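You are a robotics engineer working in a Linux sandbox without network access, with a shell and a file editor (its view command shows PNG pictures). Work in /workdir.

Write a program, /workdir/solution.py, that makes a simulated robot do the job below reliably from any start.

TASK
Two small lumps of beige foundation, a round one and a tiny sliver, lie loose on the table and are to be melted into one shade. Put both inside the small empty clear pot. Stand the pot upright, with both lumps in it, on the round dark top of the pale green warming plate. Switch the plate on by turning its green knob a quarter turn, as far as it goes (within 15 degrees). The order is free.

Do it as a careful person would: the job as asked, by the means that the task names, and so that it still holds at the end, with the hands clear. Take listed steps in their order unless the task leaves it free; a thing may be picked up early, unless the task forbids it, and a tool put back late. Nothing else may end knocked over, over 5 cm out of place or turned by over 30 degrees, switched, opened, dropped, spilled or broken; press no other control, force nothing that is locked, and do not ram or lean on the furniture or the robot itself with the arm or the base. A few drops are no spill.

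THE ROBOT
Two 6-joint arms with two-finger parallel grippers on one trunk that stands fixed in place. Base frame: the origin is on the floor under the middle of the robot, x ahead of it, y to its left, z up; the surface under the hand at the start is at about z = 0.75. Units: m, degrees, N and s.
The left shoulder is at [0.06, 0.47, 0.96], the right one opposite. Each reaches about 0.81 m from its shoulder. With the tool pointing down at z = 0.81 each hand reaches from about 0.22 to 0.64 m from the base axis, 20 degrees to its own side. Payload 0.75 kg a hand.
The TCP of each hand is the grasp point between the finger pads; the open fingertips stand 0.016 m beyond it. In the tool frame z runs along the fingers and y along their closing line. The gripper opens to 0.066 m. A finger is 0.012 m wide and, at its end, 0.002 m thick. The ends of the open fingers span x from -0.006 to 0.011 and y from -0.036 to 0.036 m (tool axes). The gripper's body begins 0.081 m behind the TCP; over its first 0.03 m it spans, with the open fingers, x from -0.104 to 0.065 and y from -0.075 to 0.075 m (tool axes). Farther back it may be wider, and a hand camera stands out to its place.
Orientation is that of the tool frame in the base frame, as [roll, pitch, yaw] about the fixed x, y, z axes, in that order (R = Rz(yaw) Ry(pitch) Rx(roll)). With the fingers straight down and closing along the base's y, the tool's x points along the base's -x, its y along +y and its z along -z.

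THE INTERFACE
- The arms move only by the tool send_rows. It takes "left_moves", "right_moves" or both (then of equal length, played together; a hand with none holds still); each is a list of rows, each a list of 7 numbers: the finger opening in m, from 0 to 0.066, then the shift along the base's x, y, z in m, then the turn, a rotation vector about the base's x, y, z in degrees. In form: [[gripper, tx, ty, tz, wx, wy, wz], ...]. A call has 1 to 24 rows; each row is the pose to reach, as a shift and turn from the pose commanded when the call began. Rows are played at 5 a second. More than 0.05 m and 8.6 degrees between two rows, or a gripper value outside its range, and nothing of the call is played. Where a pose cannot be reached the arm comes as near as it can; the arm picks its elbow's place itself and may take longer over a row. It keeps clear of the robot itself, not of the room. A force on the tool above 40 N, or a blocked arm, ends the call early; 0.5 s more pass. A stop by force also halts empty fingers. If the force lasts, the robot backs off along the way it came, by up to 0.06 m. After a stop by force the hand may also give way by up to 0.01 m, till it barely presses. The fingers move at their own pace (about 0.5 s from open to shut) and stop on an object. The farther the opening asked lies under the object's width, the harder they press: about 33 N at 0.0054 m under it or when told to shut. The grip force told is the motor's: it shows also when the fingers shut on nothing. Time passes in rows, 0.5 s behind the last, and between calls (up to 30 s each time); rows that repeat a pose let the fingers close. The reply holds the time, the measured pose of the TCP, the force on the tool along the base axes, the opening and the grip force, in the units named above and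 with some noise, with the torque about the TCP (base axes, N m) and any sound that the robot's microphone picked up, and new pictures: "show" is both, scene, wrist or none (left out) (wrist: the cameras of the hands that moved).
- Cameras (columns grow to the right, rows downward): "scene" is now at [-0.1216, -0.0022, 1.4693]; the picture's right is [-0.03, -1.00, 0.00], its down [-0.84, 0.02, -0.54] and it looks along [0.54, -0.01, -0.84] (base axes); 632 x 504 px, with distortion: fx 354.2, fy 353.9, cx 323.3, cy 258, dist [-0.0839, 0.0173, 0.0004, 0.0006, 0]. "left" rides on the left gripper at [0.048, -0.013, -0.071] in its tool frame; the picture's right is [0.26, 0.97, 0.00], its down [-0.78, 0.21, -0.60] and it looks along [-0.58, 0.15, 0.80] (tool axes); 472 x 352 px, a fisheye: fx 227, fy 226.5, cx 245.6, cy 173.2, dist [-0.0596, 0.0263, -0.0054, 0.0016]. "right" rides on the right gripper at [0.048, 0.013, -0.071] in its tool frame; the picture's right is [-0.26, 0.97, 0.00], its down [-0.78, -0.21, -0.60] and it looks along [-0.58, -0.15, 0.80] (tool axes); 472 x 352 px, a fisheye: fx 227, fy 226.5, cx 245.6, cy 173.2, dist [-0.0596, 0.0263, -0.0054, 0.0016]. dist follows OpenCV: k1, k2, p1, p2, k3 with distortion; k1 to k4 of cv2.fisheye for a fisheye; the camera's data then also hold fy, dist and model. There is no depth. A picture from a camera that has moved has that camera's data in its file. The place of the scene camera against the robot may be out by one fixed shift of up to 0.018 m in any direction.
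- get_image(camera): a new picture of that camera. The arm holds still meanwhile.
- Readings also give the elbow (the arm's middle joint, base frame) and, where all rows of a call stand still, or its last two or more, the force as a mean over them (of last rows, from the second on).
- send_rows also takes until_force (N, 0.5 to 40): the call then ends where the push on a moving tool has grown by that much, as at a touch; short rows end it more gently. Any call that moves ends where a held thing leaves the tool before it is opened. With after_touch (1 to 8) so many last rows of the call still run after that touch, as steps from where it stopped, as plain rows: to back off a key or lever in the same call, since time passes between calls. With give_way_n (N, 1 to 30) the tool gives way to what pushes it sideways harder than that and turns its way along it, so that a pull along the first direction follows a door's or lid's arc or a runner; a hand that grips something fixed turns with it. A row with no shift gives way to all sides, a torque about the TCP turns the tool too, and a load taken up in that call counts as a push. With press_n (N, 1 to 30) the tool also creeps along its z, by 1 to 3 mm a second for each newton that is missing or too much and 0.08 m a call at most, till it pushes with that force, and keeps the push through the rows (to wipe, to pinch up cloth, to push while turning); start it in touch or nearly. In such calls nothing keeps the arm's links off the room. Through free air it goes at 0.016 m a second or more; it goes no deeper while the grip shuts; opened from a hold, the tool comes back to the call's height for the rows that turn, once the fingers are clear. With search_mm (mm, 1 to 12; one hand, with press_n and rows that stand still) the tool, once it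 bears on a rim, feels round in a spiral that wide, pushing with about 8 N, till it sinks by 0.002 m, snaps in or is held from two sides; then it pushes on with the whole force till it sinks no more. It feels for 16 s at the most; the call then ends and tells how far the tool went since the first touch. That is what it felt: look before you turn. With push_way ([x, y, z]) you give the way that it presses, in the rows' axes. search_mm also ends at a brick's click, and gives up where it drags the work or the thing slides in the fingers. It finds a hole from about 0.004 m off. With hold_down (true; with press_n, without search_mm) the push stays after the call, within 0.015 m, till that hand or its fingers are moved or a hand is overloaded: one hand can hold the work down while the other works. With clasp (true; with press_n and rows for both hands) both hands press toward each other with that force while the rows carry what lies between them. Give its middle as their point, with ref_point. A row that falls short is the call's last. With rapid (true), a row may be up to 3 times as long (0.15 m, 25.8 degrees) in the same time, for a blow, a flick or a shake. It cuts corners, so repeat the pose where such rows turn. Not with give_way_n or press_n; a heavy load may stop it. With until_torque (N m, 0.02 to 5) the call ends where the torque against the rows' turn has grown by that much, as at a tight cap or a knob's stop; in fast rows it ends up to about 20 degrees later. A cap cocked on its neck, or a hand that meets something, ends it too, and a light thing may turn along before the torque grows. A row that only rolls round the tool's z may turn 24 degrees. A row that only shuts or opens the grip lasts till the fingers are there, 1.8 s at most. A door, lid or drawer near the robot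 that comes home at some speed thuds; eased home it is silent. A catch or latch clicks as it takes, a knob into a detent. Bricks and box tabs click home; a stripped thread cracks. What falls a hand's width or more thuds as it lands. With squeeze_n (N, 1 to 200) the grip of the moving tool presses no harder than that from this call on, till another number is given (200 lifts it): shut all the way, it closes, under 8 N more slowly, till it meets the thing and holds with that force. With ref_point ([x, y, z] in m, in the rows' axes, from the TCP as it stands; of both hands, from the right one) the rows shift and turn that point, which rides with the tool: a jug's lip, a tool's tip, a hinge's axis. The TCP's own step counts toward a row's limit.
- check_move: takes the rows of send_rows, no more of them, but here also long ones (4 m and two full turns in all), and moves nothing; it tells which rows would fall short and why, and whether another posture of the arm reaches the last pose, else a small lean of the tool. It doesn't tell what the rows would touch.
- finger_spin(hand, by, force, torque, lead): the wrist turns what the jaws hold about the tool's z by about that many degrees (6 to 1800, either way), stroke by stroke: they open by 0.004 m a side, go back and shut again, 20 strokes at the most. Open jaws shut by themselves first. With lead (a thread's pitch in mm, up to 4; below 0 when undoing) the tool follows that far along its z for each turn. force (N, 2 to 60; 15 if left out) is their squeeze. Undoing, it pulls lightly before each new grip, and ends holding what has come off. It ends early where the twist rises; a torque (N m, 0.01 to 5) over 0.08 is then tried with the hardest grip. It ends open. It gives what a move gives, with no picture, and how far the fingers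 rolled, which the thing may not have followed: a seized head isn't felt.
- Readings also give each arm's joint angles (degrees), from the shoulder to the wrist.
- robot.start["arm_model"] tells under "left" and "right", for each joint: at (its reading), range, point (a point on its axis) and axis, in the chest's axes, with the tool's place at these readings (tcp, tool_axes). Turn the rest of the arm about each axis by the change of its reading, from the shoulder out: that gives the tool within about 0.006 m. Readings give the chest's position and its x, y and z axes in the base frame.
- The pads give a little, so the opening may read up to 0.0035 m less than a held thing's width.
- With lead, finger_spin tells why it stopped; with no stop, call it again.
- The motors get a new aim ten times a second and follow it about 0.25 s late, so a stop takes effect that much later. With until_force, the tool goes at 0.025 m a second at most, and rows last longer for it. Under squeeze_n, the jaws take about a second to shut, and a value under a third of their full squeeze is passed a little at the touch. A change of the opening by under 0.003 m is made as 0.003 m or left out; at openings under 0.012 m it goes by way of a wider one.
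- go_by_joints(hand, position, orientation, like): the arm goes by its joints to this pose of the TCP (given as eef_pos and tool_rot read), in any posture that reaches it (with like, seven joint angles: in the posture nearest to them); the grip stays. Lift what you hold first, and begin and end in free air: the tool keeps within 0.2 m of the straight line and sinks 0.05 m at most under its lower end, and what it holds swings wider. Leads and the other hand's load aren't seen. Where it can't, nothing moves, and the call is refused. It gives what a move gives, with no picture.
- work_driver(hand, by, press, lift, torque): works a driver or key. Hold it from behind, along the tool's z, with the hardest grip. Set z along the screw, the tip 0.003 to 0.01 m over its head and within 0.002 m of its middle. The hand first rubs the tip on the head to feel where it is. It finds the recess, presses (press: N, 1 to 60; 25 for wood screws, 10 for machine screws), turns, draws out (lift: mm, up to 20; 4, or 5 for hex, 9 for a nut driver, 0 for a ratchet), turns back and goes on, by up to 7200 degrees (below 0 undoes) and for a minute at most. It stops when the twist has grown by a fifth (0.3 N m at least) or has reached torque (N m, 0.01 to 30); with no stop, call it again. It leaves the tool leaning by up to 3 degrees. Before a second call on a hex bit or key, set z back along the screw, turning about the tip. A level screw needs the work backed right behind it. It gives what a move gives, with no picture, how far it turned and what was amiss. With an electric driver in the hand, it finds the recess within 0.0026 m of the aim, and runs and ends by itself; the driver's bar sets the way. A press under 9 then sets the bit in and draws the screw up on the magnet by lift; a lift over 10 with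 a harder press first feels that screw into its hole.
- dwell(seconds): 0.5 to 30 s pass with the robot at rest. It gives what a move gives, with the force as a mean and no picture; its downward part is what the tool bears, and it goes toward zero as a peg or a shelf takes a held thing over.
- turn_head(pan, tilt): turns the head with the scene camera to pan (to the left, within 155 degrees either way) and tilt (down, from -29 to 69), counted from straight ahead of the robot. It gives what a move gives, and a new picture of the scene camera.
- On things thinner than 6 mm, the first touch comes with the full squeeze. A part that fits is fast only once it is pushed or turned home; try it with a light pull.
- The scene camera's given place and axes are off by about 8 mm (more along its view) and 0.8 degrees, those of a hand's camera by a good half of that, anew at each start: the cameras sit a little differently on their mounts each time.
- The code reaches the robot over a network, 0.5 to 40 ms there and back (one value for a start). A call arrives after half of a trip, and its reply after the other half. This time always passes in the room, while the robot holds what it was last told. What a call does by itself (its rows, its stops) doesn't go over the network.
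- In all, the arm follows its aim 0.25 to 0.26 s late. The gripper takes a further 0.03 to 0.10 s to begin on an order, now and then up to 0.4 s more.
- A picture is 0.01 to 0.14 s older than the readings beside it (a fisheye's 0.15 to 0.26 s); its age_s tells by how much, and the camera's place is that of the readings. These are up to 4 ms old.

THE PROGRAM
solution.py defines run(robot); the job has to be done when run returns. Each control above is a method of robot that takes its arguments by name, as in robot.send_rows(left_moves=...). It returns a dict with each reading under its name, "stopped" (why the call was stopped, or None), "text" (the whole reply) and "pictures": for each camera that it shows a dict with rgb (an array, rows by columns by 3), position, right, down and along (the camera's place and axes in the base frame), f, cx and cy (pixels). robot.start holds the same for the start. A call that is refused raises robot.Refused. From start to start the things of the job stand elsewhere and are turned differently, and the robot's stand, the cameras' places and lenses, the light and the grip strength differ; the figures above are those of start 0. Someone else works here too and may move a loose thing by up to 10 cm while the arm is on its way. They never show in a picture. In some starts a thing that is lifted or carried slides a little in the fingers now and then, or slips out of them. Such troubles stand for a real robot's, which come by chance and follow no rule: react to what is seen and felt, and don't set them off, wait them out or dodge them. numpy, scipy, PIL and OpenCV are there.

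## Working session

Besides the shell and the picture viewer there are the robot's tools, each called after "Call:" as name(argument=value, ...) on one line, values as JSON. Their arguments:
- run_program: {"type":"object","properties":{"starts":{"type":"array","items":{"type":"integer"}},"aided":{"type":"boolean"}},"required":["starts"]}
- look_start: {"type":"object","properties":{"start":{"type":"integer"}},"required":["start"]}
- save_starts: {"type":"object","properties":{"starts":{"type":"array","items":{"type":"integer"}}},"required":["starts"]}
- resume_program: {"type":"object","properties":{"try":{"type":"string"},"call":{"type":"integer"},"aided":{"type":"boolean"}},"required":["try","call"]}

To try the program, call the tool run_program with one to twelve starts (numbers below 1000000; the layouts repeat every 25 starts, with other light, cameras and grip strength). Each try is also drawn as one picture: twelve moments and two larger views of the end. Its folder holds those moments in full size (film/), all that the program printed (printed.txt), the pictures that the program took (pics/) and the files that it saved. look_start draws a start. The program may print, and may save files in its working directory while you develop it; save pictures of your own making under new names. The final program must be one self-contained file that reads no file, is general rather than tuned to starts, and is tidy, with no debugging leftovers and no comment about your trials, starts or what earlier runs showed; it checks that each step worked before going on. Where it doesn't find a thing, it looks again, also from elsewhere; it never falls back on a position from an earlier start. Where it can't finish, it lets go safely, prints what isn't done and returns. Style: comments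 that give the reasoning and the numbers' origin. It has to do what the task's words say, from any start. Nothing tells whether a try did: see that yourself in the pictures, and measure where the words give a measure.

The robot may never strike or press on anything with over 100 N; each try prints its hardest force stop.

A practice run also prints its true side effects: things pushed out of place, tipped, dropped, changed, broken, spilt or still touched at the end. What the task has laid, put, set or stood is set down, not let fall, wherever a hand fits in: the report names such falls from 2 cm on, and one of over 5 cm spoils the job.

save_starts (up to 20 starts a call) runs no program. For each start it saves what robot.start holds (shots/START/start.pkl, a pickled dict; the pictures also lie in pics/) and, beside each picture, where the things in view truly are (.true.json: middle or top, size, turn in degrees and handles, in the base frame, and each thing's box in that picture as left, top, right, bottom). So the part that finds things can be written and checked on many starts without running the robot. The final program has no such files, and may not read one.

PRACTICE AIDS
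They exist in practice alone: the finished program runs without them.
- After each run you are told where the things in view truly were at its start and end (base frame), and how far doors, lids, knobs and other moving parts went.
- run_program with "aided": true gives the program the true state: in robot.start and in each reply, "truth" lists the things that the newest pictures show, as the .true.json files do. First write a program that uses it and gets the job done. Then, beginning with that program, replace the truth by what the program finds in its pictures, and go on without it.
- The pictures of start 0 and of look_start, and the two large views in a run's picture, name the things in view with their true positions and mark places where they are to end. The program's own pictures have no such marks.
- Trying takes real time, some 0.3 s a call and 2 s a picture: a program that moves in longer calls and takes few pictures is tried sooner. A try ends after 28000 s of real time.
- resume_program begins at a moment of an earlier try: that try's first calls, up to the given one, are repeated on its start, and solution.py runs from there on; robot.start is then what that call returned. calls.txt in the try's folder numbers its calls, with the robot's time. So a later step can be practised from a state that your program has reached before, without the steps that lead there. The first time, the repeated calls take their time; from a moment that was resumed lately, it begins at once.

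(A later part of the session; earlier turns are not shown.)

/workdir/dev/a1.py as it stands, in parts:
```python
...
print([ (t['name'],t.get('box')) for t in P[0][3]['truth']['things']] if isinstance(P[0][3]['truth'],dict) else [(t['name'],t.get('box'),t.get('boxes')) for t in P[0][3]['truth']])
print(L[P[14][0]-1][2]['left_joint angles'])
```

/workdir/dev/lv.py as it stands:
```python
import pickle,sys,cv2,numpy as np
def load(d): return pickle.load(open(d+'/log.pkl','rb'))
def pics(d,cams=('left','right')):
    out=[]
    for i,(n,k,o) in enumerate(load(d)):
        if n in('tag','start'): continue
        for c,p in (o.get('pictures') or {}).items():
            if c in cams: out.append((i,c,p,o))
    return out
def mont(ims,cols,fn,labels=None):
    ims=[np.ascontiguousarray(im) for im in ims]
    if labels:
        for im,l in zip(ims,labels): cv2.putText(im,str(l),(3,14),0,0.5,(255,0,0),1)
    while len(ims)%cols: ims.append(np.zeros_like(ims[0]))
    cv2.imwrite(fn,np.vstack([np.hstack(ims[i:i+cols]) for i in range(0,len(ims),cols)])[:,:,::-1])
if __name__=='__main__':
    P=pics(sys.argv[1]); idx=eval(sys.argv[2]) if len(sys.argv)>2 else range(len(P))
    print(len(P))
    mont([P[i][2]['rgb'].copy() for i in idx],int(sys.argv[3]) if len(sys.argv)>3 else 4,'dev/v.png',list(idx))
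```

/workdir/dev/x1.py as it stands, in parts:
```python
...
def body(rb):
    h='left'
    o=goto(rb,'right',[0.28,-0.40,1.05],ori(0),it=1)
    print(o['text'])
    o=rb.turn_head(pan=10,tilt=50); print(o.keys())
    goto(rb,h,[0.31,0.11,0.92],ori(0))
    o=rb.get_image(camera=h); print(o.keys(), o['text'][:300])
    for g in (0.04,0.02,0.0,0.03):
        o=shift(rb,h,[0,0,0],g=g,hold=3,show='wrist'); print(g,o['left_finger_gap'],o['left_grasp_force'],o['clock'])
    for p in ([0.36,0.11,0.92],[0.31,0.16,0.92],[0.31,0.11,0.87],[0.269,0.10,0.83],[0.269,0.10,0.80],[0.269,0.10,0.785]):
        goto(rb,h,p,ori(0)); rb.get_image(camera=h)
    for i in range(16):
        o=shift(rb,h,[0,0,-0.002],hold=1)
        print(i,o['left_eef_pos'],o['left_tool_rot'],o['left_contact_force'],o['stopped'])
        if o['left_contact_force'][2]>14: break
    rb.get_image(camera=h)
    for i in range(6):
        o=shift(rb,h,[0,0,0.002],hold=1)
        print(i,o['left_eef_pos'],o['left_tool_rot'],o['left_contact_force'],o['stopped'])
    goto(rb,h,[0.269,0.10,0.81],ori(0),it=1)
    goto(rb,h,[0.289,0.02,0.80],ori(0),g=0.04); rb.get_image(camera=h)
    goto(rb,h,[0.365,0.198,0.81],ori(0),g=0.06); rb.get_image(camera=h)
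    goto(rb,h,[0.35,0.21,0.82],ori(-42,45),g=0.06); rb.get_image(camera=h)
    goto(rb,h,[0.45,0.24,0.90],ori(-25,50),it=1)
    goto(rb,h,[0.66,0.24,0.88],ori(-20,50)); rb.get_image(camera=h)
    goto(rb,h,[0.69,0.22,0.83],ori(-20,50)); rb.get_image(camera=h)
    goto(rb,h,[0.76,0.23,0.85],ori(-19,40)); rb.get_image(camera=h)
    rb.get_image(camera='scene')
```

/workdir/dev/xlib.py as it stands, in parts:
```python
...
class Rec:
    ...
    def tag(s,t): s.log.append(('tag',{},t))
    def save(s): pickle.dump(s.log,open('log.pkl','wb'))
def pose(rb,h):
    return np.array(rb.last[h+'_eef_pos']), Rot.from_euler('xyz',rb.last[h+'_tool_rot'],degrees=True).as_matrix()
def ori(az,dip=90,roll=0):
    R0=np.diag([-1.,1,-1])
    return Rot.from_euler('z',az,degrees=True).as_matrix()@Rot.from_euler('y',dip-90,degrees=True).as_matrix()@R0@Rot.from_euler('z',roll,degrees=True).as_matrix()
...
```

View /workdir/dev/v.png

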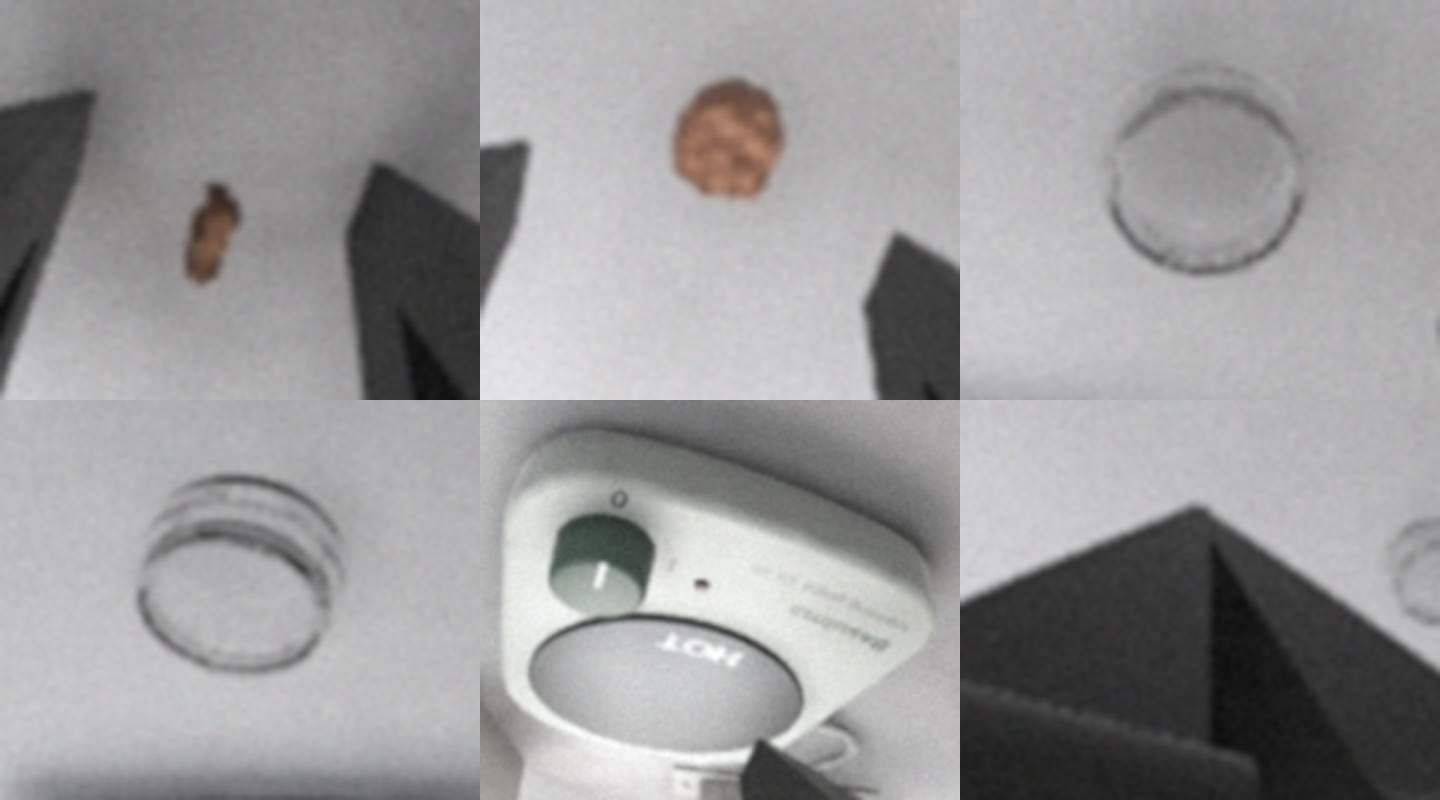

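View /workdir/runs/003_start0/film.png

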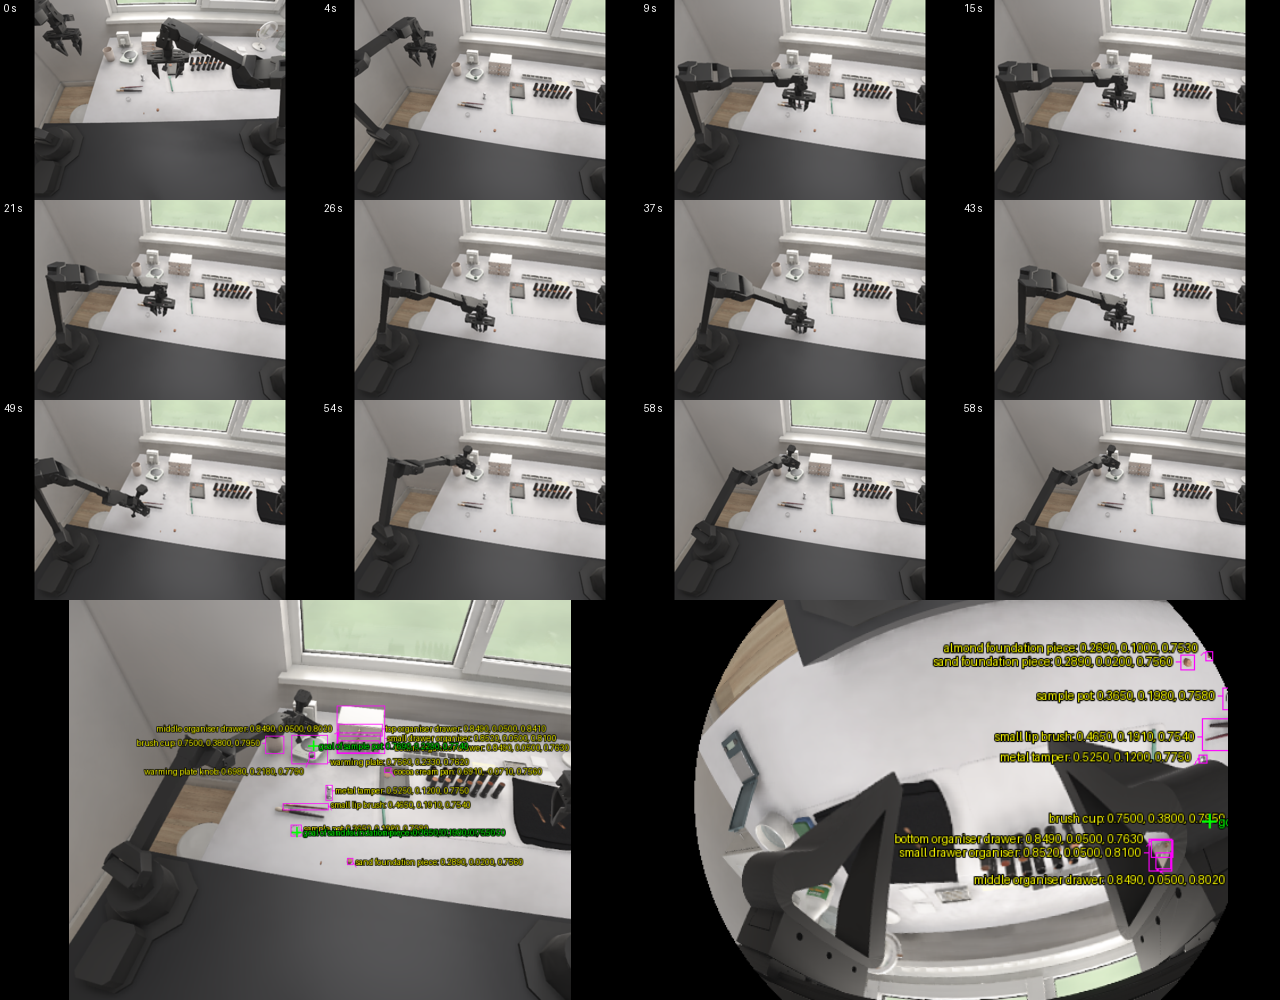

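```bash
cd /workdir; cat > dev/kin.py <<'E'
import numpy as np
from scipy.spatial.transform import Rotation as Rot
def rx(a): c,s=np.cos(a),np.sin(a); return np.array([[1,0,0],[0,c,-s],[0,s,c]])
def ry(a): c,s=np.cos(a),np.sin(a); return np.array([[c,0,s],[0,1,0],[-s,0,c]])
def rz(a): c,s=np.cos(a),np.sin(a); return np.array([[c,-s,0],[s,c,0],[0,0,1]])
class Kin:
    """q = azimuth, upper arm from vertical, elbow bend, forearm roll, wrist pitch, tool roll"""
    def __init__(s,start,h):
        m=start['arm_model'][h]; P=np.array(m['point'])
        s.S=P[1]+np.array([0,0,0.96]); s.a=np.linalg.norm(P[3]-P[1]); s.b=np.linalg.norm(P[5]-P[3]); s.c=np.linalg.norm(np.array(m['tcp'])-P[5])
    def fk(s,q):
        A=rz(q[0])@ry(q[1]); B=A@ry(q[2]); C=B@rz(q[3])@ry(q[4])@rz(q[5])
        return s.S+s.a*A[:,2]+s.b*B[:,2]+s.c*C[:,2],C
    def ik(s,p,R,like=None):
        w=p-s.c*R[:,2]-s.S; r=np.hypot(*w[:2]); d=np.linalg.norm(w)
        c=(d*d-s.a**2-s.b**2)/(2*s.a*s.b)
        if abs(c)>1: return None
        e=np.arccos(c); u=np.arctan2(r,w[2])-np.arctan2(s.b*np.sin(e),s.a+s.b*c); az=np.arctan2(w[1],w[0])
        M=(rz(az)@ry(u+e)).T@R
        f=np.arctan2(M[1,2],M[0,2]); f0=0 if like is None else like[3]
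        f=f0+(f-f0+np.pi/2)%np.pi-np.pi/2
        N=rz(-f)@M
        return np.array([az,u,e,f,np.arctan2(N[0,2],N[2,2]),np.arctan2(N[1,0],N[1,1])])
E
cat > dev/a2.py <<'E'
import sys; sys.path.insert(0,'dev')
from lv import *; from kin import *
np.set_printoptions(precision=2,suppress=True,linewidth=150)
L=load('runs/003_start0')
for h in('left','right'):
    K=Kin(L[0][2],h); print(K.S,K.a,K.b,K.c)
    D=[]
    for n,k,o in L:
        if h+'_eef_pos' in o:
            q=np.degrees(K.ik(np.array(o[h+'_eef_pos']),Rot.from_euler('xyz',o[h+'_tool_rot'],degrees=True).as_matrix()))
            j=np.array(o[h+'_joint angles'])[[0,1,3,4,5,6]]
            D.append(np.r_[q,j])
    D=np.array(D); print(D[[0,3,20,-8,-5,-1]] if h=='left' else D[:2])
E
python3 dev/a2.py
```

```text
[0.06 0.47 0.96] 0.30582709167109445 0.30000683325551103 0.199716048428763
[[ -9.99  14.23  73.91  -0.02  92.57  -9.89  10.     3.    85.1    0.    92.6    9.9 ]
 [-55.25  30.16  80.05   0.4   70.51 -55.39  55.2   18.9   91.3   -0.3   70.5   55.3 ]
 [-60.58  41.96  90.82  -0.37  47.14 -60.13  60.6   30.7  102.     0.5   47.2   60.  ]
 [-42.99  23.94 122.22  56.65   3.31 -69.84  43.    12.7  133.4  -56.6    3.3   69.7 ]
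 [-21.07  51.35  61.41   1.02  26.74  -2.03  21.1   40.1   72.6   -1.    26.8    1.9 ]
 [-18.92  74.78  27.18  -0.22  27.84   0.12  18.9   63.6   38.4    0.4   27.9   -0.3 ]]
[ 0.06 -0.47  0.96] 0.30590420069034685 0.2999419443825755 0.19971865210840972
[[ 62.72  42.78  36.57   0.03 101.46  62.53  62.7   31.6   47.8    0.   101.5   62.5 ]
 [ 17.4  -12.43 102.55   0.63  89.89  17.4   17.4  -23.7  113.8    0.7   89.9   17.3 ]]
```

```bash
cd /workdir; cat > dev/x2.py <<'E'
np.set_printoptions(precision=2,suppress=True,linewidth=150)
class Arm:
    def __init__(s,rb,h):
        s.rb=rb;s.h=h;s.K=Kin(rb.start,h);s.g=0.066
    def rad(s,p,dip,roll=0,off=0):
        return ori(np.degrees(np.arctan2(p[1]-s.K.S[1],p[0]-s.K.S[0]))+off,dip,roll)
    def anchor(s,p,R):
        o=s.rb.go_by_joints(hand=s.h,position=[float(x) for x in p],orientation=[float(x) for x in Rot.from_matrix(R).as_euler('xyz',degrees=True)])
        s.p=np.array(p,float);s.R=R; s.rep(o,'anchor')
    def rep(s,o,t):
        p,R=pose(s.rb,s.h); qc=s.K.ik(s.p,s.R); j=np.array(o[s.h+'_joint angles'])[[0,1,3,4,5,6]]
        sg=-1 if s.h=='left' else 1
        qm=j*[sg,1,1,sg,1,sg]+[0,11.23,-11.23,0,0,0]
        print(t,np.round(s.p*1000),'q',np.round(np.degrees(qc)),'dq',qm-np.degrees(qc),'dp',(p-s.p)*1000,'F',o[s.h+'_contact_force'],o['stopped'] or '',[l for l in o['text'].split('\n') if 'reach' in l or 'stop' in l] or '')
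        s.rb.tag(('cmd',s.p.copy(),s.R.copy()))
    def line(s,p,dip0,dip,roll=0,step=0.025,g=None,**k):
        if g is not None: s.g=g
        p=np.array(p,float); n=int(min(24,max(1,np.ceil(np.linalg.norm(p-s.p)/step),np.ceil(abs(dip-dip0)/5))))
        rows=[]
        for i in range(1,n+1):
            pi=s.p+(p-s.p)*i/n; Ri=s.rad(pi,dip0+(dip-dip0)*i/n,roll)
            rows.append([float(x) for x in [s.g,*(pi-s.p),*Rot.from_matrix(Ri@s.R.T).as_rotvec(degrees=True)]])
        o=s.rb.send_rows(**{s.h+'_moves':rows},**k); s.p=p;s.R=Ri; s.rep(o,'line'); return o
def run(robot):
    rb=Rec(robot)
    try: body(rb)
    finally: rb.save()
def body(rb):
    A=Arm(rb,'left');B=Arm(rb,'right')
    B.anchor([0.28,-0.47,1.05],ori(0))
    rb.turn_head(pan=10,tilt=50)
    p=[0.32,0.08,0.90]; A.anchor(p,A.rad(p,90)); pic=lambda: rb.get_image(camera='left')
    pic()
    A.line([0.32,0.08,0.84],90,90);pic()
    A.line([0.40,0.2,0.88],90,90);pic()
    A.line([0.40,0.2,0.88],90,35);pic()
    A.line([0.30,0.16,0.86],35,35);pic()
    # how low can the tilted hand go next to the platform?
    for x,y in((0.255,0.152),(0.285,0.199),(0.263,0.076),(0.305,0.211),(0.323,0.193),(0.365,0.198),(0.337,0.122)):
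      for dip in (35,45):
        rows=[]
        for z in (0.88,0.80,0.765):
            pi=np.array([x,y,z]); rows.append([float(v) for v in [0.05,*(pi-A.p),*Rot.from_matrix(A.rad(pi,dip)@A.R.T).as_rotvec(degrees=True)]])
        print(x,y,dip,rb.check_move(left_moves=rows)['text'][:260].replace('\n','|'))
    d=np.array([0.759,-0.241,0]);d/=np.linalg.norm(d); P=lambda r,z: np.array([0.06,0.47,z])+d*r
    A.line(P(0.6,0.88),35,35)
    A.line(P(0.70,0.86),35,35);pic()
    for r in (0.74,0.75,0.755,0.76,0.763,0.765):
        o=A.line(P(r,0.83),35,35,step=0.01)
        if o['stopped']: break
    pic()
    if not o['stopped']:
        o=A.line(P(0.765,0.80),35,35,step=0.01)
        o=A.line(P(0.765,0.83),35,35,step=0.01)
    A.line(A.p-d*0.05,35,35)
E
cat dev/xlib.py dev/kin.py dev/x2.py > solution.py
```

```text
(no output)
```

Call:
run_program(starts=[3], aided=true)

```text
start 3: the program ran to its end; ended at 25 s after 39 calls; force stops 1, the hardest at 40 N; side effects: none; picture: runs/004_start3/film.png
truly, at the start (base frame, m): almond foundation piece middle [0.319, 0.1, 0.753]; sample pot middle [0.263, 0.076, 0.758], turned -145.0 degrees; sand foundation piece middle [0.339, 0.02, 0.756]; warming plate top [0.819, 0.229, 0.774], turned -179.0 degrees; warming plate knob middle [0.785, 0.292, 0.779], turned to 0.0 degrees (shut 0.0, open 90.0); foundation brush middle [0.485, 0.203, 0.757], turned 88.0 degrees; green cosmetic spatula middle [0.539, -0.067, 0.756], turned 6.0 degrees; small lip brush middle [0.516, 0.19, 0.754], turned 93.0 degrees; metal tamper middle [0.575, 0.12, 0.775], turned -90.0 degrees; palette lid middle [0.69, -0.1, 0.762], turned to -0.0 degrees (shut 0.0, open 175.0); white work board middle [0.62,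 -0.245, 0.751], turned -88.0 degrees; black makeup palette middle [0.69, -0.1, 0.756], turned -89.0 degrees; sand foundation stick middle [0.663, -0.228, 0.784], turned 90.0 degrees; sand cream pan middle [0.712, -0.073, 0.756], turned -90.0 degrees
truly, at the end (base frame, m): almond foundation piece middle [0.319, 0.1, 0.753]; sample pot middle [0.263, 0.076, 0.758], turned -145.0 degrees; sand foundation piece middle [0.339, 0.02, 0.756]; warming plate top [0.819, 0.229, 0.774], turned -179.0 degrees; warming plate knob middle [0.785, 0.292, 0.779], turned to 0.0 degrees (shut 0.0, open 90.0); warming plate middle [0.818, 0.242, 0.762], turned -179.0 degrees; brush cup middle [0.8, 0.38, 0.795], turned -90.0 degrees; warming plate cord middle [0.881, 0.217, 0.758]; warming plate plug middle [0.937, 0.29, 0.818], turned -90.0 degrees; top organiser drawer middle [0.899, 0.05, 0.841], slid to 0.0 (shut 0.0, open 0.09); middle organiser drawer middle [0.899, 0.05, 0.802], slid to 0.0 (shut 0.0, open 0.09); metal tamper middle [0.575, 0.12, 0.775], turned -90.0 degrees; small drawer organiser middle [0.902, 0.05, 0.81], turned -90.0 degrees; bottom organiser drawer middle [0.899, 0.05, 0.763], slid to 0.0 (shut 0.0, open 0.09); small lip brush middle [0.516, 0.19, 0.754], turned 93.0 degrees; foundation brush middle [0.485, 0.203, 0.757], turned 88.0 degrees
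truly, parts that move: warming plate knob turns from 0 (shut) to 90 (open) degrees: 0 at the start, 0 to 0 on the way, 0 at the end; palette lid turns from 0 (shut) to 175 (open) degrees: -0 at the start, -0 to -0 on the way, -0 at the end; top organiser drawer slides from 0 (shut) to 90 (open) mm: 0 at the start, 0 to 0 on the way, 0 at the end; middle organiser drawer slides from 0 (shut) to 90 (open) mm: 0 at the start, 0 to 0 on the way, 0 at the end; bottom organiser drawer slides from 0 (shut) to 90 (open) mm: 0 at the start, 0 to 0 on the way, 0 at the end
w is in reach
0.323 0.193 35 every row is in reach
0.323 0.193 45 every row is in reach
0.365 0.198 35 every row is in reach
0.365 0.198 45 every row is in reach
0.337 0.122 35 every row is in reach
0.337 0.122 45 every row is in reach
line [632. 288. 880.] q [-18.  42.  87.   0.  -5.  -0.] dq [-0.18  0.16  1.2   1.2  -0.36 -1.2 ] dp [-6.46 -0.32 -9.  ] F [-16.2, 4.6, 3.4]  
line [727. 258. 860.] q [-18.  61.  55.  -0.   9.   0.] dq [ 0.02  0.26  1.44 -1.5  -0.6   1.6 ] dp [ -5.77   1.84 -13.  ] F [-23.8, 5.3, 3.7]  
line [765. 246. 830.] q [-18.  74.  36.   0.  15.  -0.] dq [ 0.12  0.29  1.52 -0.8  -0.41  0.8 ] dp [ -5.1    1.95 -13.4 ] F [-32.3, 10.4, 4.6]  
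line [775. 243. 830.] q [-18.  77.  29.   0.  19.   0.] dq [ 0.12  0.36  1.4  -0.8  -0.36  0.8 ] dp [ -4.63   1.68 -14.4 ] F [-34.1, 10.7, 5.1]  
line [780. 242. 830.] q [-18.  79.  25.   0.  21.   0.] dq [ 0.12  0.26  1.56 -0.7  -0.43  0.7 ] dp [ -4.4    1.89 -14.1 ] F [-35.4, 11.4, 5.2]  
line [784. 240. 830.] q [-18.  82.  20.   0.  23.  -0.] dq [ 0.12 -0.02  2.01 -0.6  -0.69  0.7 ] dp [ -4.26   1.8  -13.6 ] F [-35.5, 11.0, 4.8]  
line [787. 239. 830.] q [-18.  83.  16.   0.  25.  -0.] dq [ 0.12 -1.79  5.59 -0.6  -2.5   0.7 ] dp [ -7.02   2.71 -13.6 ] F [-25.0, 8.0, 4.9]  ['left hand out of reach, approached as far as the arm can: row 1 (row 1: joint 2 at its end (1 is at the shoulder); short by 0.004 m and 0.0 degrees)']
line [789. 238. 830.] q [-18.  85.  14.   0.  27.   0.] dq [ 0.12 -3.21  8.38 -0.6  -3.97  0.7 ] dp [ -8.93   3.31 -13.5 ] F [-23.5, 7.3, 5.5]  
line [789. 238. 800.] q [-18.  89.  11.   0.  25.   0.] dq [ 0.12 -7.39 11.07 -0.6  -2.47  0.7 ] dp [-8.83  3.31 16.5 ] F [-22.4, 7.0, 4.1]  ['left hand out of reach, approached as far as the arm can: row 1 (row 1: joint 2 at its end (1 is at the shoulder); short by 0.01 m and 0.0 degrees)']
line [789. 238. 830.] q [-18.  85.  14.   0.  27.   0.] dq [ 0.12 -3.51  8.38 -0.5  -1.37  0.6 ] dp [-13.43   4.31 -15.5 ] F [20.5, -5.4, -10.1]  
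line [741. 254. 830.] q [-18.  67.  49.   0.   9.   0.] dq [  0.12  10.5  -21.79  -0.3   14.19   0.5 ] dp [30.23 -8.72 -6.  ] F [-33.4, 11.3, 3.9] stopped in row 2 (left hand): the force on the tool passed its limit at 40 N (the readings are from after the stop); the commanded pose is now the measured one ['stops so far: 1, the hardest at 40 N', 'stopped in row 2 (left hand): the force on the tool passed its limit at 40 N (the readings are from after the stop); the commanded pose is now the measured one']
```

```bash
cd /workdir; head -18 runs/004_start3/printed.txt | cut -c1-260; python3 dev/lv.py runs/004_start3 "range(7)" 4
```

```text
anchor [ 280. -470. 1050.] q [  0. -15. 106.   0.  89.   0.] dq [ 0.3   1.18 -0.14 -0.1   0.25  0.3 ] dp [ 1.6  0.9 -4.2] F [11.2, 1.7, 5.1]  
anchor [320.  80. 900.] q [-56.  38.  72.   0.  70.  -0.] dq [ 0.21 -0.01  1.23 -0.1   0.08 -0.2 ] dp [-2.7  6.1 -6.2] F [-10.0, 15.1, -1.0]  
line [320.  80. 840.] q [-56.  42.  77.   0.  61.  -0.] dq [ 0.11  0.25 -0.14  0.    0.19 -0.1 ] dp [ 0.7  0.5 -1.1] F [4.7, -5.1, 5.9]  
line [400. 200. 880.] q [-38.  33.  84.   0.  63.  -0.] dq [-0.45  2.23  0.2   0.2  -0.33 -0.2 ] dp [ -4.2  -0.1 -17.4] F [13.4, -11.9, -4.8]  
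line [400. 200. 880.] q [-38.  21. 126.   0. -22.  -0.] dq [-0.15 -0.05 -0.13 -0.5   0.67  0.5 ] dp [-0.7  0.2 -1.1] F [3.6, -3.7, 6.5]  
line [300. 160. 860.] q [-52.  20. 136.   0. -31.  -0.] dq [ 0.15  0.72 -0.34 -0.2   0.13  0.1 ] dp [ 1.9  0.2 -3.4] F [4.3, -4.6, 3.7]  
0.255 0.152 35 left hand would fall short: row 2, 3 (row 2: the arm would meet the robot's body; short by 0.033 m and 0.0 degrees; no clear posture reaches the last pose from here; it does with the tool turned by [-9.0, 15.0, -25.0] degrees about the base axes
0.255 0.152 45 left hand would fall short: row 2, 3 (row 2: the arm would meet the robot's body; short by 0.021 m and 0.0 degrees; no clear posture reaches the last pose from here; it does with the tool turned by [-11.0, 18.0, -21.0] degrees about the base axe
0.285 0.199 35 left hand would fall short: row 3 (row 3: the arm would meet the robot's body; short by 0.035 m and 0.0 degrees; no clear posture reaches the last pose from here; it does with the tool turned by [-5.0, 7.0, -12.0] degrees about the base axes)
0.285 0.199 45 left hand would fall short: row 3 (row 3: the arm would meet the robot's body; short by 0.016 m and 0.0 degrees; no clear posture reaches the last pose from here; it does with the tool turned by [-7.0, 8.0, -11.0] degrees about the base axes)
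0.263 0.076 35 left hand would fall short: row 2, 3 (row 2: the arm would meet the robot's body; short by 0.009 m and 0.0 degrees; no clear posture reaches the last pose from here; it does with the tool turned by [-8.0, 15.0, -25.0] degrees about the base axes
0.263 0.076 45 left hand would fall short: row 3 (row 3: the arm would meet the robot's body; short by 0.033 m and 0.0 degrees; no clear posture reaches the last pose from here; it does with the tool turned by [-5.0, 9.0, -11.0] degrees about the base axes)
0.305 0.211 35 every row is in reach
0.305 0.211 45 every row is in reach
0.323 0.193 35 every row is in reach
0.323 0.193 45 every row is in reach
0.365 0.198 35 every row is in reach
0.365 0.198 45 every row is in reach
7
```

View /workdir/dev/v.png

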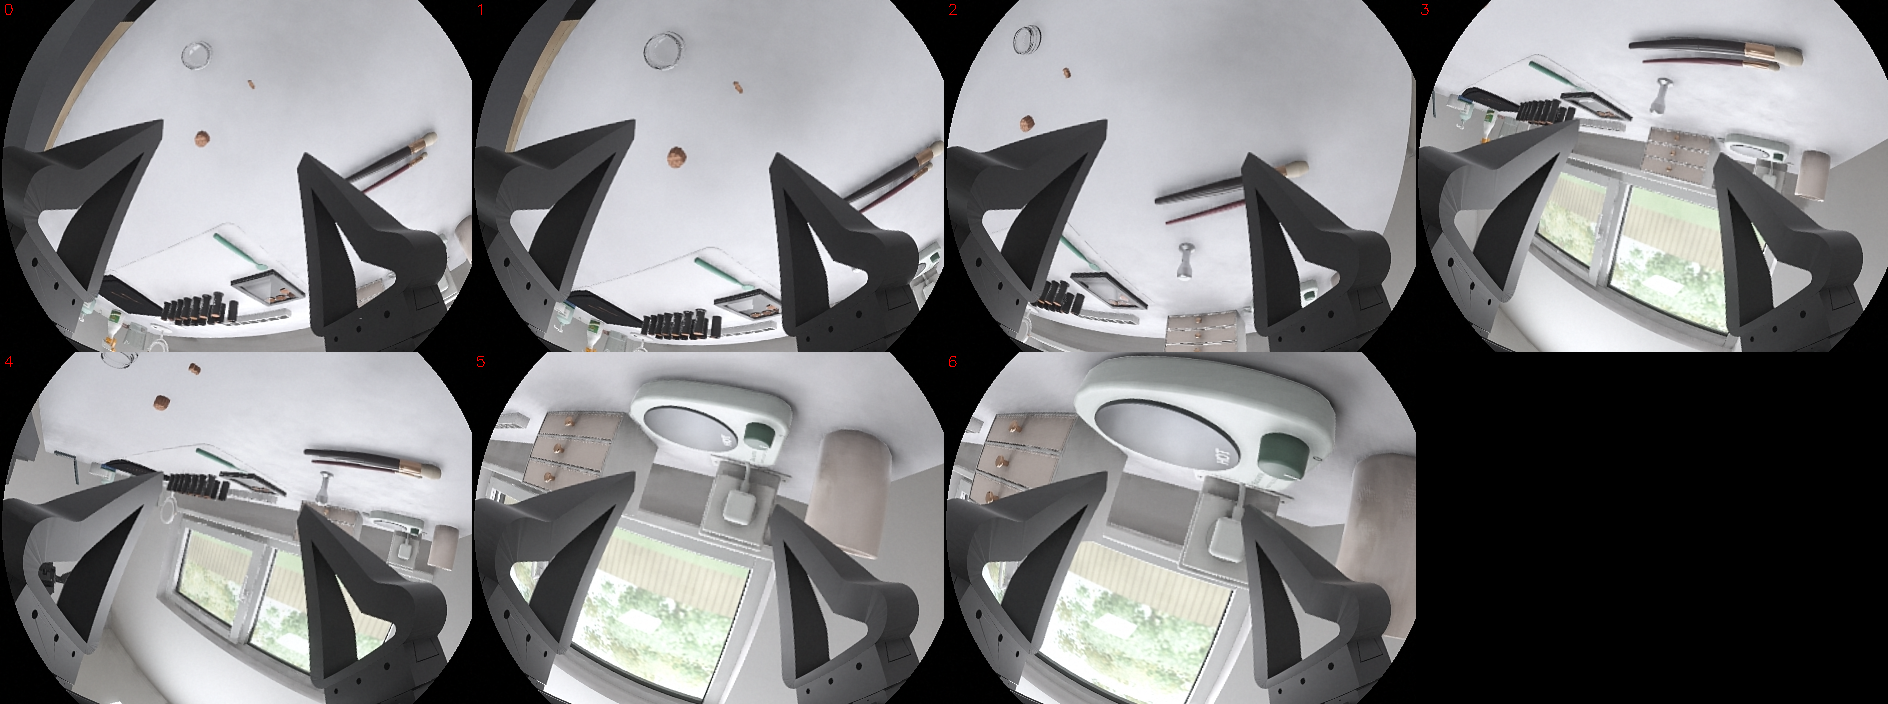

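```bash
cd /workdir; python3 - <<'E'
s=open('dev/x2.py').read()
s=s[:s.index('def body')].replace("        print(t,","        0 and print(t,")
s+='''
def body(rb):
    h='left' if rb.start['left_eef_pos'][1]>0.1 else 'right'; sg=1 if h=='left' else -1
    A=Arm(rb,h);B=Arm(rb,'right' if h=='left' else 'left')
    B.anchor([0.28,-0.47*sg,1.05],ori(0))
    rng=np.random.default_rng(0)
    P=lambda r,az,z: np.array([0.06+r*np.cos(np.radians(az)),sg*(0.47+r*np.sin(np.radians(az))),z])
    for r,az,z,dip in ((0.38,-45,0.86,90),(0.53,-55,0.86,90),(0.48,-40,0.88,45),(0.66,-22,0.88,60),(0.70,-22,0.87,45)):
        p=P(r,az,z+0.02); A.anchor(p,A.rad(p,dip))
        for i in range(12):
            p=P(r+rng.uniform(-.02,.02),az+rng.uniform(-2,2),z+rng.uniform(-.02,.02))
            o=A.line(p,dip,dip,step=0.01)
            if o['stopped']: print('stop',r,i); A.anchor(p,A.rad(p,dip))
            if i in(3,7):
                for t in (0.5,1,3):
                    o=rb.dwell(seconds=t); A.rep(o,'dwell')
    p=P(0.68,-22,0.84); A.anchor(p,A.rad(p,40))
    for r in (0.71,0.725,0.735,0.742,0.747,0.742,0.735,0.72,0.70):
        o=A.line(P(r,-22,0.84),40,40,step=0.003); print(r,round(np.linalg.norm(o[h+'_contact_force']),1),end='; ')
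        if o['stopped']: print('STOP'); break
'''
open('dev/x3.py','w').write(s)
E
cat dev/xlib.py dev/kin.py dev/x3.py > solution.py
```

```text
(no output)
```

Call:
run_program(starts=[7,9,23])

```text
start 7: the program ran to its end; ended at 153 s after 104 calls; force stops 1, the hardest at 40 N; side effects: none; picture: runs/005_start7/film.png
truly, at the start (base frame, m): almond foundation piece middle [0.319, 0.1, 0.753]; sample pot middle [0.417, 0.127, 0.758], turned -101.0 degrees; sand foundation piece middle [0.339, 0.02, 0.756]; warming plate top [0.819, 0.229, 0.774], turned -170.0 degrees; warming plate knob middle [0.776, 0.286, 0.779], turned to -0.0 degrees (shut 0.0, open 90.0); green cosmetic spatula middle [0.539, -0.067, 0.756], turned 6.0 degrees; foundation brush middle [0.485, 0.203, 0.757], turned 88.0 degrees; metal tamper middle [0.575, 0.12, 0.775], turned -90.0 degrees; small lip brush middle [0.516, 0.19, 0.754], turned 93.0 degrees; white work board middle [0.62, -0.245, 0.751], turned -88.0 degrees; sand foundation stick middle [0.663, -0.228, 0.784], turned 90.0 degrees; palette lid middle [0.69, -0.1, 0.762], turned to -0.0 degrees (shut 0.0, open 175.0); black makeup palette middle [0.69, -0.1, 0.756], turned -89.0 degrees; almond foundation stick middle [0.666, -0.27, 0.784], turned 90.0 degrees; sand cream pan middle [0.712, -0.073, 0.756], turned -90.0 degrees; honey foundation middle [0.67, -0.31, 0.797], slid to -0.0 (shut 0.0, open 0.015)
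truly, at the end (base frame, m): almond foundation piece middle [0.319, 0.1, 0.753]; sample pot middle [0.417, 0.127, 0.758], turned -101.0 degrees; sand foundation piece middle [0.339, 0.02, 0.756]; warming plate top [0.819, 0.229, 0.774], turned -170.0 degrees; warming plate knob middle [0.776, 0.286, 0.779], turned to -0.0 degrees (shut 0.0, open 90.0); warming plate middle [0.816, 0.242, 0.762], turned -170.0 degrees; warming plate cord middle [0.884, 0.22, 0.757]; metal tamper middle [0.575, 0.12, 0.775], turned -90.0 degrees; brush cup middle [0.8, 0.38, 0.795], turned -90.0 degrees; warming plate plug middle [0.937, 0.29, 0.818], turned -90.0 degrees; middle organiser drawer middle [0.899, 0.05, 0.802], slid to 0.0 (shut 0.0, open 0.09); bottom organiser drawer middle [0.899, 0.05, 0.763], slid to 0.0 (shut 0.0, open 0.09); top organiser drawer middle [0.899, 0.05, 0.841], slid to 0.0 (shut 0.0, open 0.09); small drawer organiser middle [0.902, 0.05, 0.81], turned -90.0 degrees; small lip brush middle [0.516, 0.19, 0.754], turned 93.0 degrees; foundation brush middle [0.485, 0.203, 0.757], turned 88.0 degrees
truly, parts that move: warming plate knob turns from 0 (shut) to 90 (open) degrees: -0 at the start, -0 to -0 on the way, -0 at the end; palette lid turns from 0 (shut) to 175 (open) degrees: -0 at the start, -0 to -0 on the way, -0 at the end; honey foundation slides from 0 (shut) to 15 (open) mm: -0 at the start, -0 to -0 on the way, -0 at the end; top organiser drawer slides from 0 (shut) to 90 (open) mm: 0 at the start, 0 to 0 on the way, 0 at the end; middle organiser drawer slides from 0 (shut) to 90 (open) mm: 0 at the start, 0 to 0 on the way, 0 at the end; bottom organiser drawer slides from 0 (shut) to 90 (open) mm: 0 at the start, 0 to 0 on the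 way, 0 at the end
0.71 27.7; 0.725 31.1; 0.735 33.3; 0.742 34.6; 0.747 36.9; 0.742 33.2; 0.735 33.0; STOP

start 9: the program ran to its end; ended at 154 s after 104 calls; force stops 1, the hardest at 40 N; side effects: none; picture: runs/005_start9/film.png
truly, at the start (base frame, m): sample pot middle [0.431, 0.026, 0.758], turned 107.0 degrees; sand foundation piece middle [0.289, 0.02, 0.756]; warming plate top [0.769, 0.229, 0.774], turned -173.0 degrees; warming plate knob middle [0.729, 0.288, 0.779], turned to 0.0 degrees (shut 0.0, open 90.0); foundation brush middle [0.435, 0.203, 0.757], turned 88.0 degrees; small lip brush middle [0.466, 0.19, 0.754], turned 93.0 degrees; metal tamper middle [0.525, 0.12, 0.775], turned -90.0 degrees; green cosmetic spatula middle [0.489, -0.067, 0.756], turned 6.0 degrees
truly, at the end (base frame, m): sample pot middle [0.431, 0.026, 0.758], turned 107.0 degrees; sand foundation piece middle [0.289, 0.02, 0.756]; warming plate top [0.769, 0.229, 0.774], turned -173.0 degrees; warming plate knob middle [0.729, 0.288, 0.779], turned to 0.0 degrees (shut 0.0, open 90.0); warming plate middle [0.767, 0.242, 0.762], turned -173.0 degrees; warming plate cord middle [0.833, 0.219, 0.758]; warming plate plug middle [0.887, 0.29, 0.818], turned -90.0 degrees; brush cup middle [0.75, 0.38, 0.795], turned -90.0 degrees; middle organiser drawer middle [0.849, 0.05, 0.802], slid to 0.0 (shut 0.0, open 0.09); top organiser drawer middle [0.849, 0.05, 0.841], slid to 0.0 (shut 0.0, open 0.09); bottom organiser drawer middle [0.849, 0.05, 0.763], slid to 0.0 (shut 0.0, open 0.09); small drawer organiser middle [0.852, 0.05, 0.81], turned -90.0 degrees; metal tamper middle [0.525, 0.12, 0.775], turned -90.0 degrees; small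 lip brush middle [0.466, 0.19, 0.754], turned 93.0 degrees; cocoa cream pan middle [0.691, -0.071, 0.756], turned -90.0 degrees; sand cream pan middle [0.662, -0.073, 0.756], turned -90.0 degrees
truly, parts that move: warming plate knob turns from 0 (shut) to 90 (open) degrees: 0 at the start, 0 to 0 on the way, 0 at the end; chestnut foundation slides from 0 (shut) to 15 (open) mm: -0 at the start, -0 to -0 on the way, -0 at the end; amber foundation slides from 0 (shut) to 15 (open) mm: -0 at the start, -0 to -0 on the way, -0 at the end; toffee foundation slides from 0 (shut) to 15 (open) mm: -0 at the start, -0 to -0 on the way, -0 at the end; honey foundation slides from 0 (shut) to 15 (open) mm: -0 at the start, -0 to -0 on the way, -0 at the end; palette lid turns from 0 (shut) to 175 (open) degrees: -0 at the start, -0 to -0 on the way, -0 at the end; almond foundation slides from 0 (shut) to 15 (open) mm: -0 at the start, -0 to -0 on the way, -0 at the end; top organiser drawer slides from 0 (shut) to 90 (open) mm: 0 at the start, 0 to 0 on the way, 0 at the end
0.71 29.0; 0.725 32.1; 0.735 34.7; 0.742 37.4; 0.747 38.1; 0.742 37.9; 0.735 34.8; STOP

start 23: the program ran to its end; ended at 154 s after 103 calls; force stops 1, the hardest at 40 N; side effects: none; picture: runs/005_start23/film.png
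truly, at the start (base frame, m): almond foundation piece middle [0.319, 0.15, 0.753]; sample pot middle [0.337, 0.122, 0.758], turned 38.0 degrees; sand foundation piece middle [0.339, 0.07, 0.756]; warming plate top [0.818, 0.279, 0.774], turned -113.0 degrees; warming plate knob middle [0.747, 0.275, 0.779], turned to 0.0 degrees (shut 0.0, open 90.0); foundation brush middle [0.485, 0.253, 0.757], turned 88.0 degrees; small lip brush middle [0.515, 0.241, 0.754], turned 93.0 degrees; metal tamper middle [0.575, 0.17, 0.775], turned -90.0 degrees; green cosmetic spatula middle [0.539, -0.017, 0.756], turned 6.0 degrees
truly, at the end (base frame, m): almond foundation piece middle [0.319, 0.15, 0.753]; sample pot middle [0.337, 0.122, 0.758], turned 38.0 degrees; sand foundation piece middle [0.339, 0.07, 0.756]; warming plate top [0.818, 0.279, 0.774], turned -113.0 degrees; warming plate knob middle [0.747, 0.275, 0.779], turned to 0.0 degrees (shut 0.0, open 90.0); warming plate middle [0.806, 0.284, 0.762], turned -113.0 degrees; metal tamper middle [0.575, 0.17, 0.775], turned -90.0 degrees; middle organiser drawer middle [0.899, 0.1, 0.802], slid to 0.0 (shut 0.0, open 0.09); bottom organiser drawer middle [0.899, 0.1, 0.763], slid to 0.0 (shut 0.0, open 0.09); top organiser drawer middle [0.899, 0.1, 0.841], slid to 0.0 (shut 0.0, open 0.09); small drawer organiser middle [0.902, 0.1, 0.81], turned -90.0 degrees; warming plate cord middle [0.895, 0.318, 0.757]; cocoa cream pan middle [0.741, -0.021, 0.756], turned -90.0 degrees; sand cream pan middle [0.712, -0.023, 0.756], turned -90.0 degrees; small lip brush middle [0.515, 0.241, 0.754], turned 93.0 degrees; amber cream pan middle [0.742, -0.05, 0.756], turned -90.0 degrees
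truly, parts that move: warming plate knob turns from 0 (shut) to 90 (open) degrees: 0 at the start, 0 to 0 on the way, 0 at the end; palette lid turns from 0 (shut) to 175 (open) degrees: -0 at the start, -0 to -0 on the way, -0 at the end; top organiser drawer slides from 0 (shut) to 90 (open) mm: 0 at the start, 0 to 0 on the way, 0 at the end; middle organiser drawer slides from 0 (shut) to 90 (open) mm: 0 at the start, 0 to 0 on the way, 0 at the end; bottom organiser drawer slides from 0 (shut) to 90 (open) mm: 0 at the start, 0 to 0 on the way, 0 at the end
0.71 26.4; 0.725 30.2; 0.735 31.9; 0.742 34.4; 0.747 35.4; 0.742 16.9; STOP
```

```bash
cd /workdir; cat > dev/a3.py <<'E'
import sys; sys.path.insert(0,'dev')
from lv import *; from kin import *
import matplotlib; matplotlib.use('Agg'); import matplotlib.pyplot as plt
np.set_printoptions(precision=2,suppress=True,linewidth=150)
def data(d):
    L=load(d); K=Kin(L[0][2],'left'); D=[]
    for i,(n,k,o) in enumerate(L):
        if n=='tag' and o[1][1]>-0.4:
            r=L[i-1][2]; qc=np.degrees(K.ik(o[1],o[2])); j=np.array(r['left_joint angles'])[[0,1,3,4,5,6]]
            qm=j*[-1,1,1,-1,1,-1]+[0,11.23,-11.23,0,0,0]
            q2=np.degrees(K.ik(np.array(r['left_eef_pos']),Rot.from_euler('xyz',r['left_tool_rot'],degrees=True).as_matrix()))
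            qm[:3]=q2[:3]
            D.append(dict(n=L[i-1][0],qc=qc,qm=qm,F=np.array(r['left_contact_force']),M=np.array(r['left_moment']),p=np.array(r['left_eef_pos']),st=r['stopped'],t=r['clock']))
    return D,K
if __name__=='__main__':
  fig,ax=plt.subplots(6,1,figsize=(15,11))
  for c,d in zip('rgb',['runs/005_start7','runs/005_start9','runs/005_start23']):
    D,K=data(d)
    qc=np.array([x['qc'] for x in D]);qm=np.array([x['qm'] for x in D]); mv=np.diff(qm,axis=0,prepend=qm[:1])
    for j in range(6):
        e=(qm-qc)[:-1,j]; m=mv[:-1,j]; x=np.arange(len(e))
        ax[j].plot(x,e,c+'-',lw=.3); ax[j].plot(x[m>.3],e[m>.3],c+'^'); ax[j].plot(x[m<-.3],e[m<-.3],c+'v',mfc='none'); ax[j].grid(True)
    if c=='r':
        for i,x in enumerate(D):
            if x['n']=='dwell' and D[i-1]['n']!='dwell': print(i,[(D[i+k]['p']-D[i-1]['p'])*1000 for k in range(3)],D[i-1]['F'],D[i+2]['F'])
    print('stop',D[-1]['qm'],D[-1]['qc'],D[-2]['qm'],D[-1]['F'])
  plt.tight_layout();plt.savefig('dev/v.png',dpi=90)
E
python3 dev/a3.py
```

```text
Traceback (most recent call last):
  File "/workdir/dev/a3.py", line 3, in <module>
    import matplotlib; matplotlib.use('Agg'); import matplotlib.pyplot as plt
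    ^^^^^^^^^^^^^^^^^
ModuleNotFoundError: No module named 'matplotlib'
```

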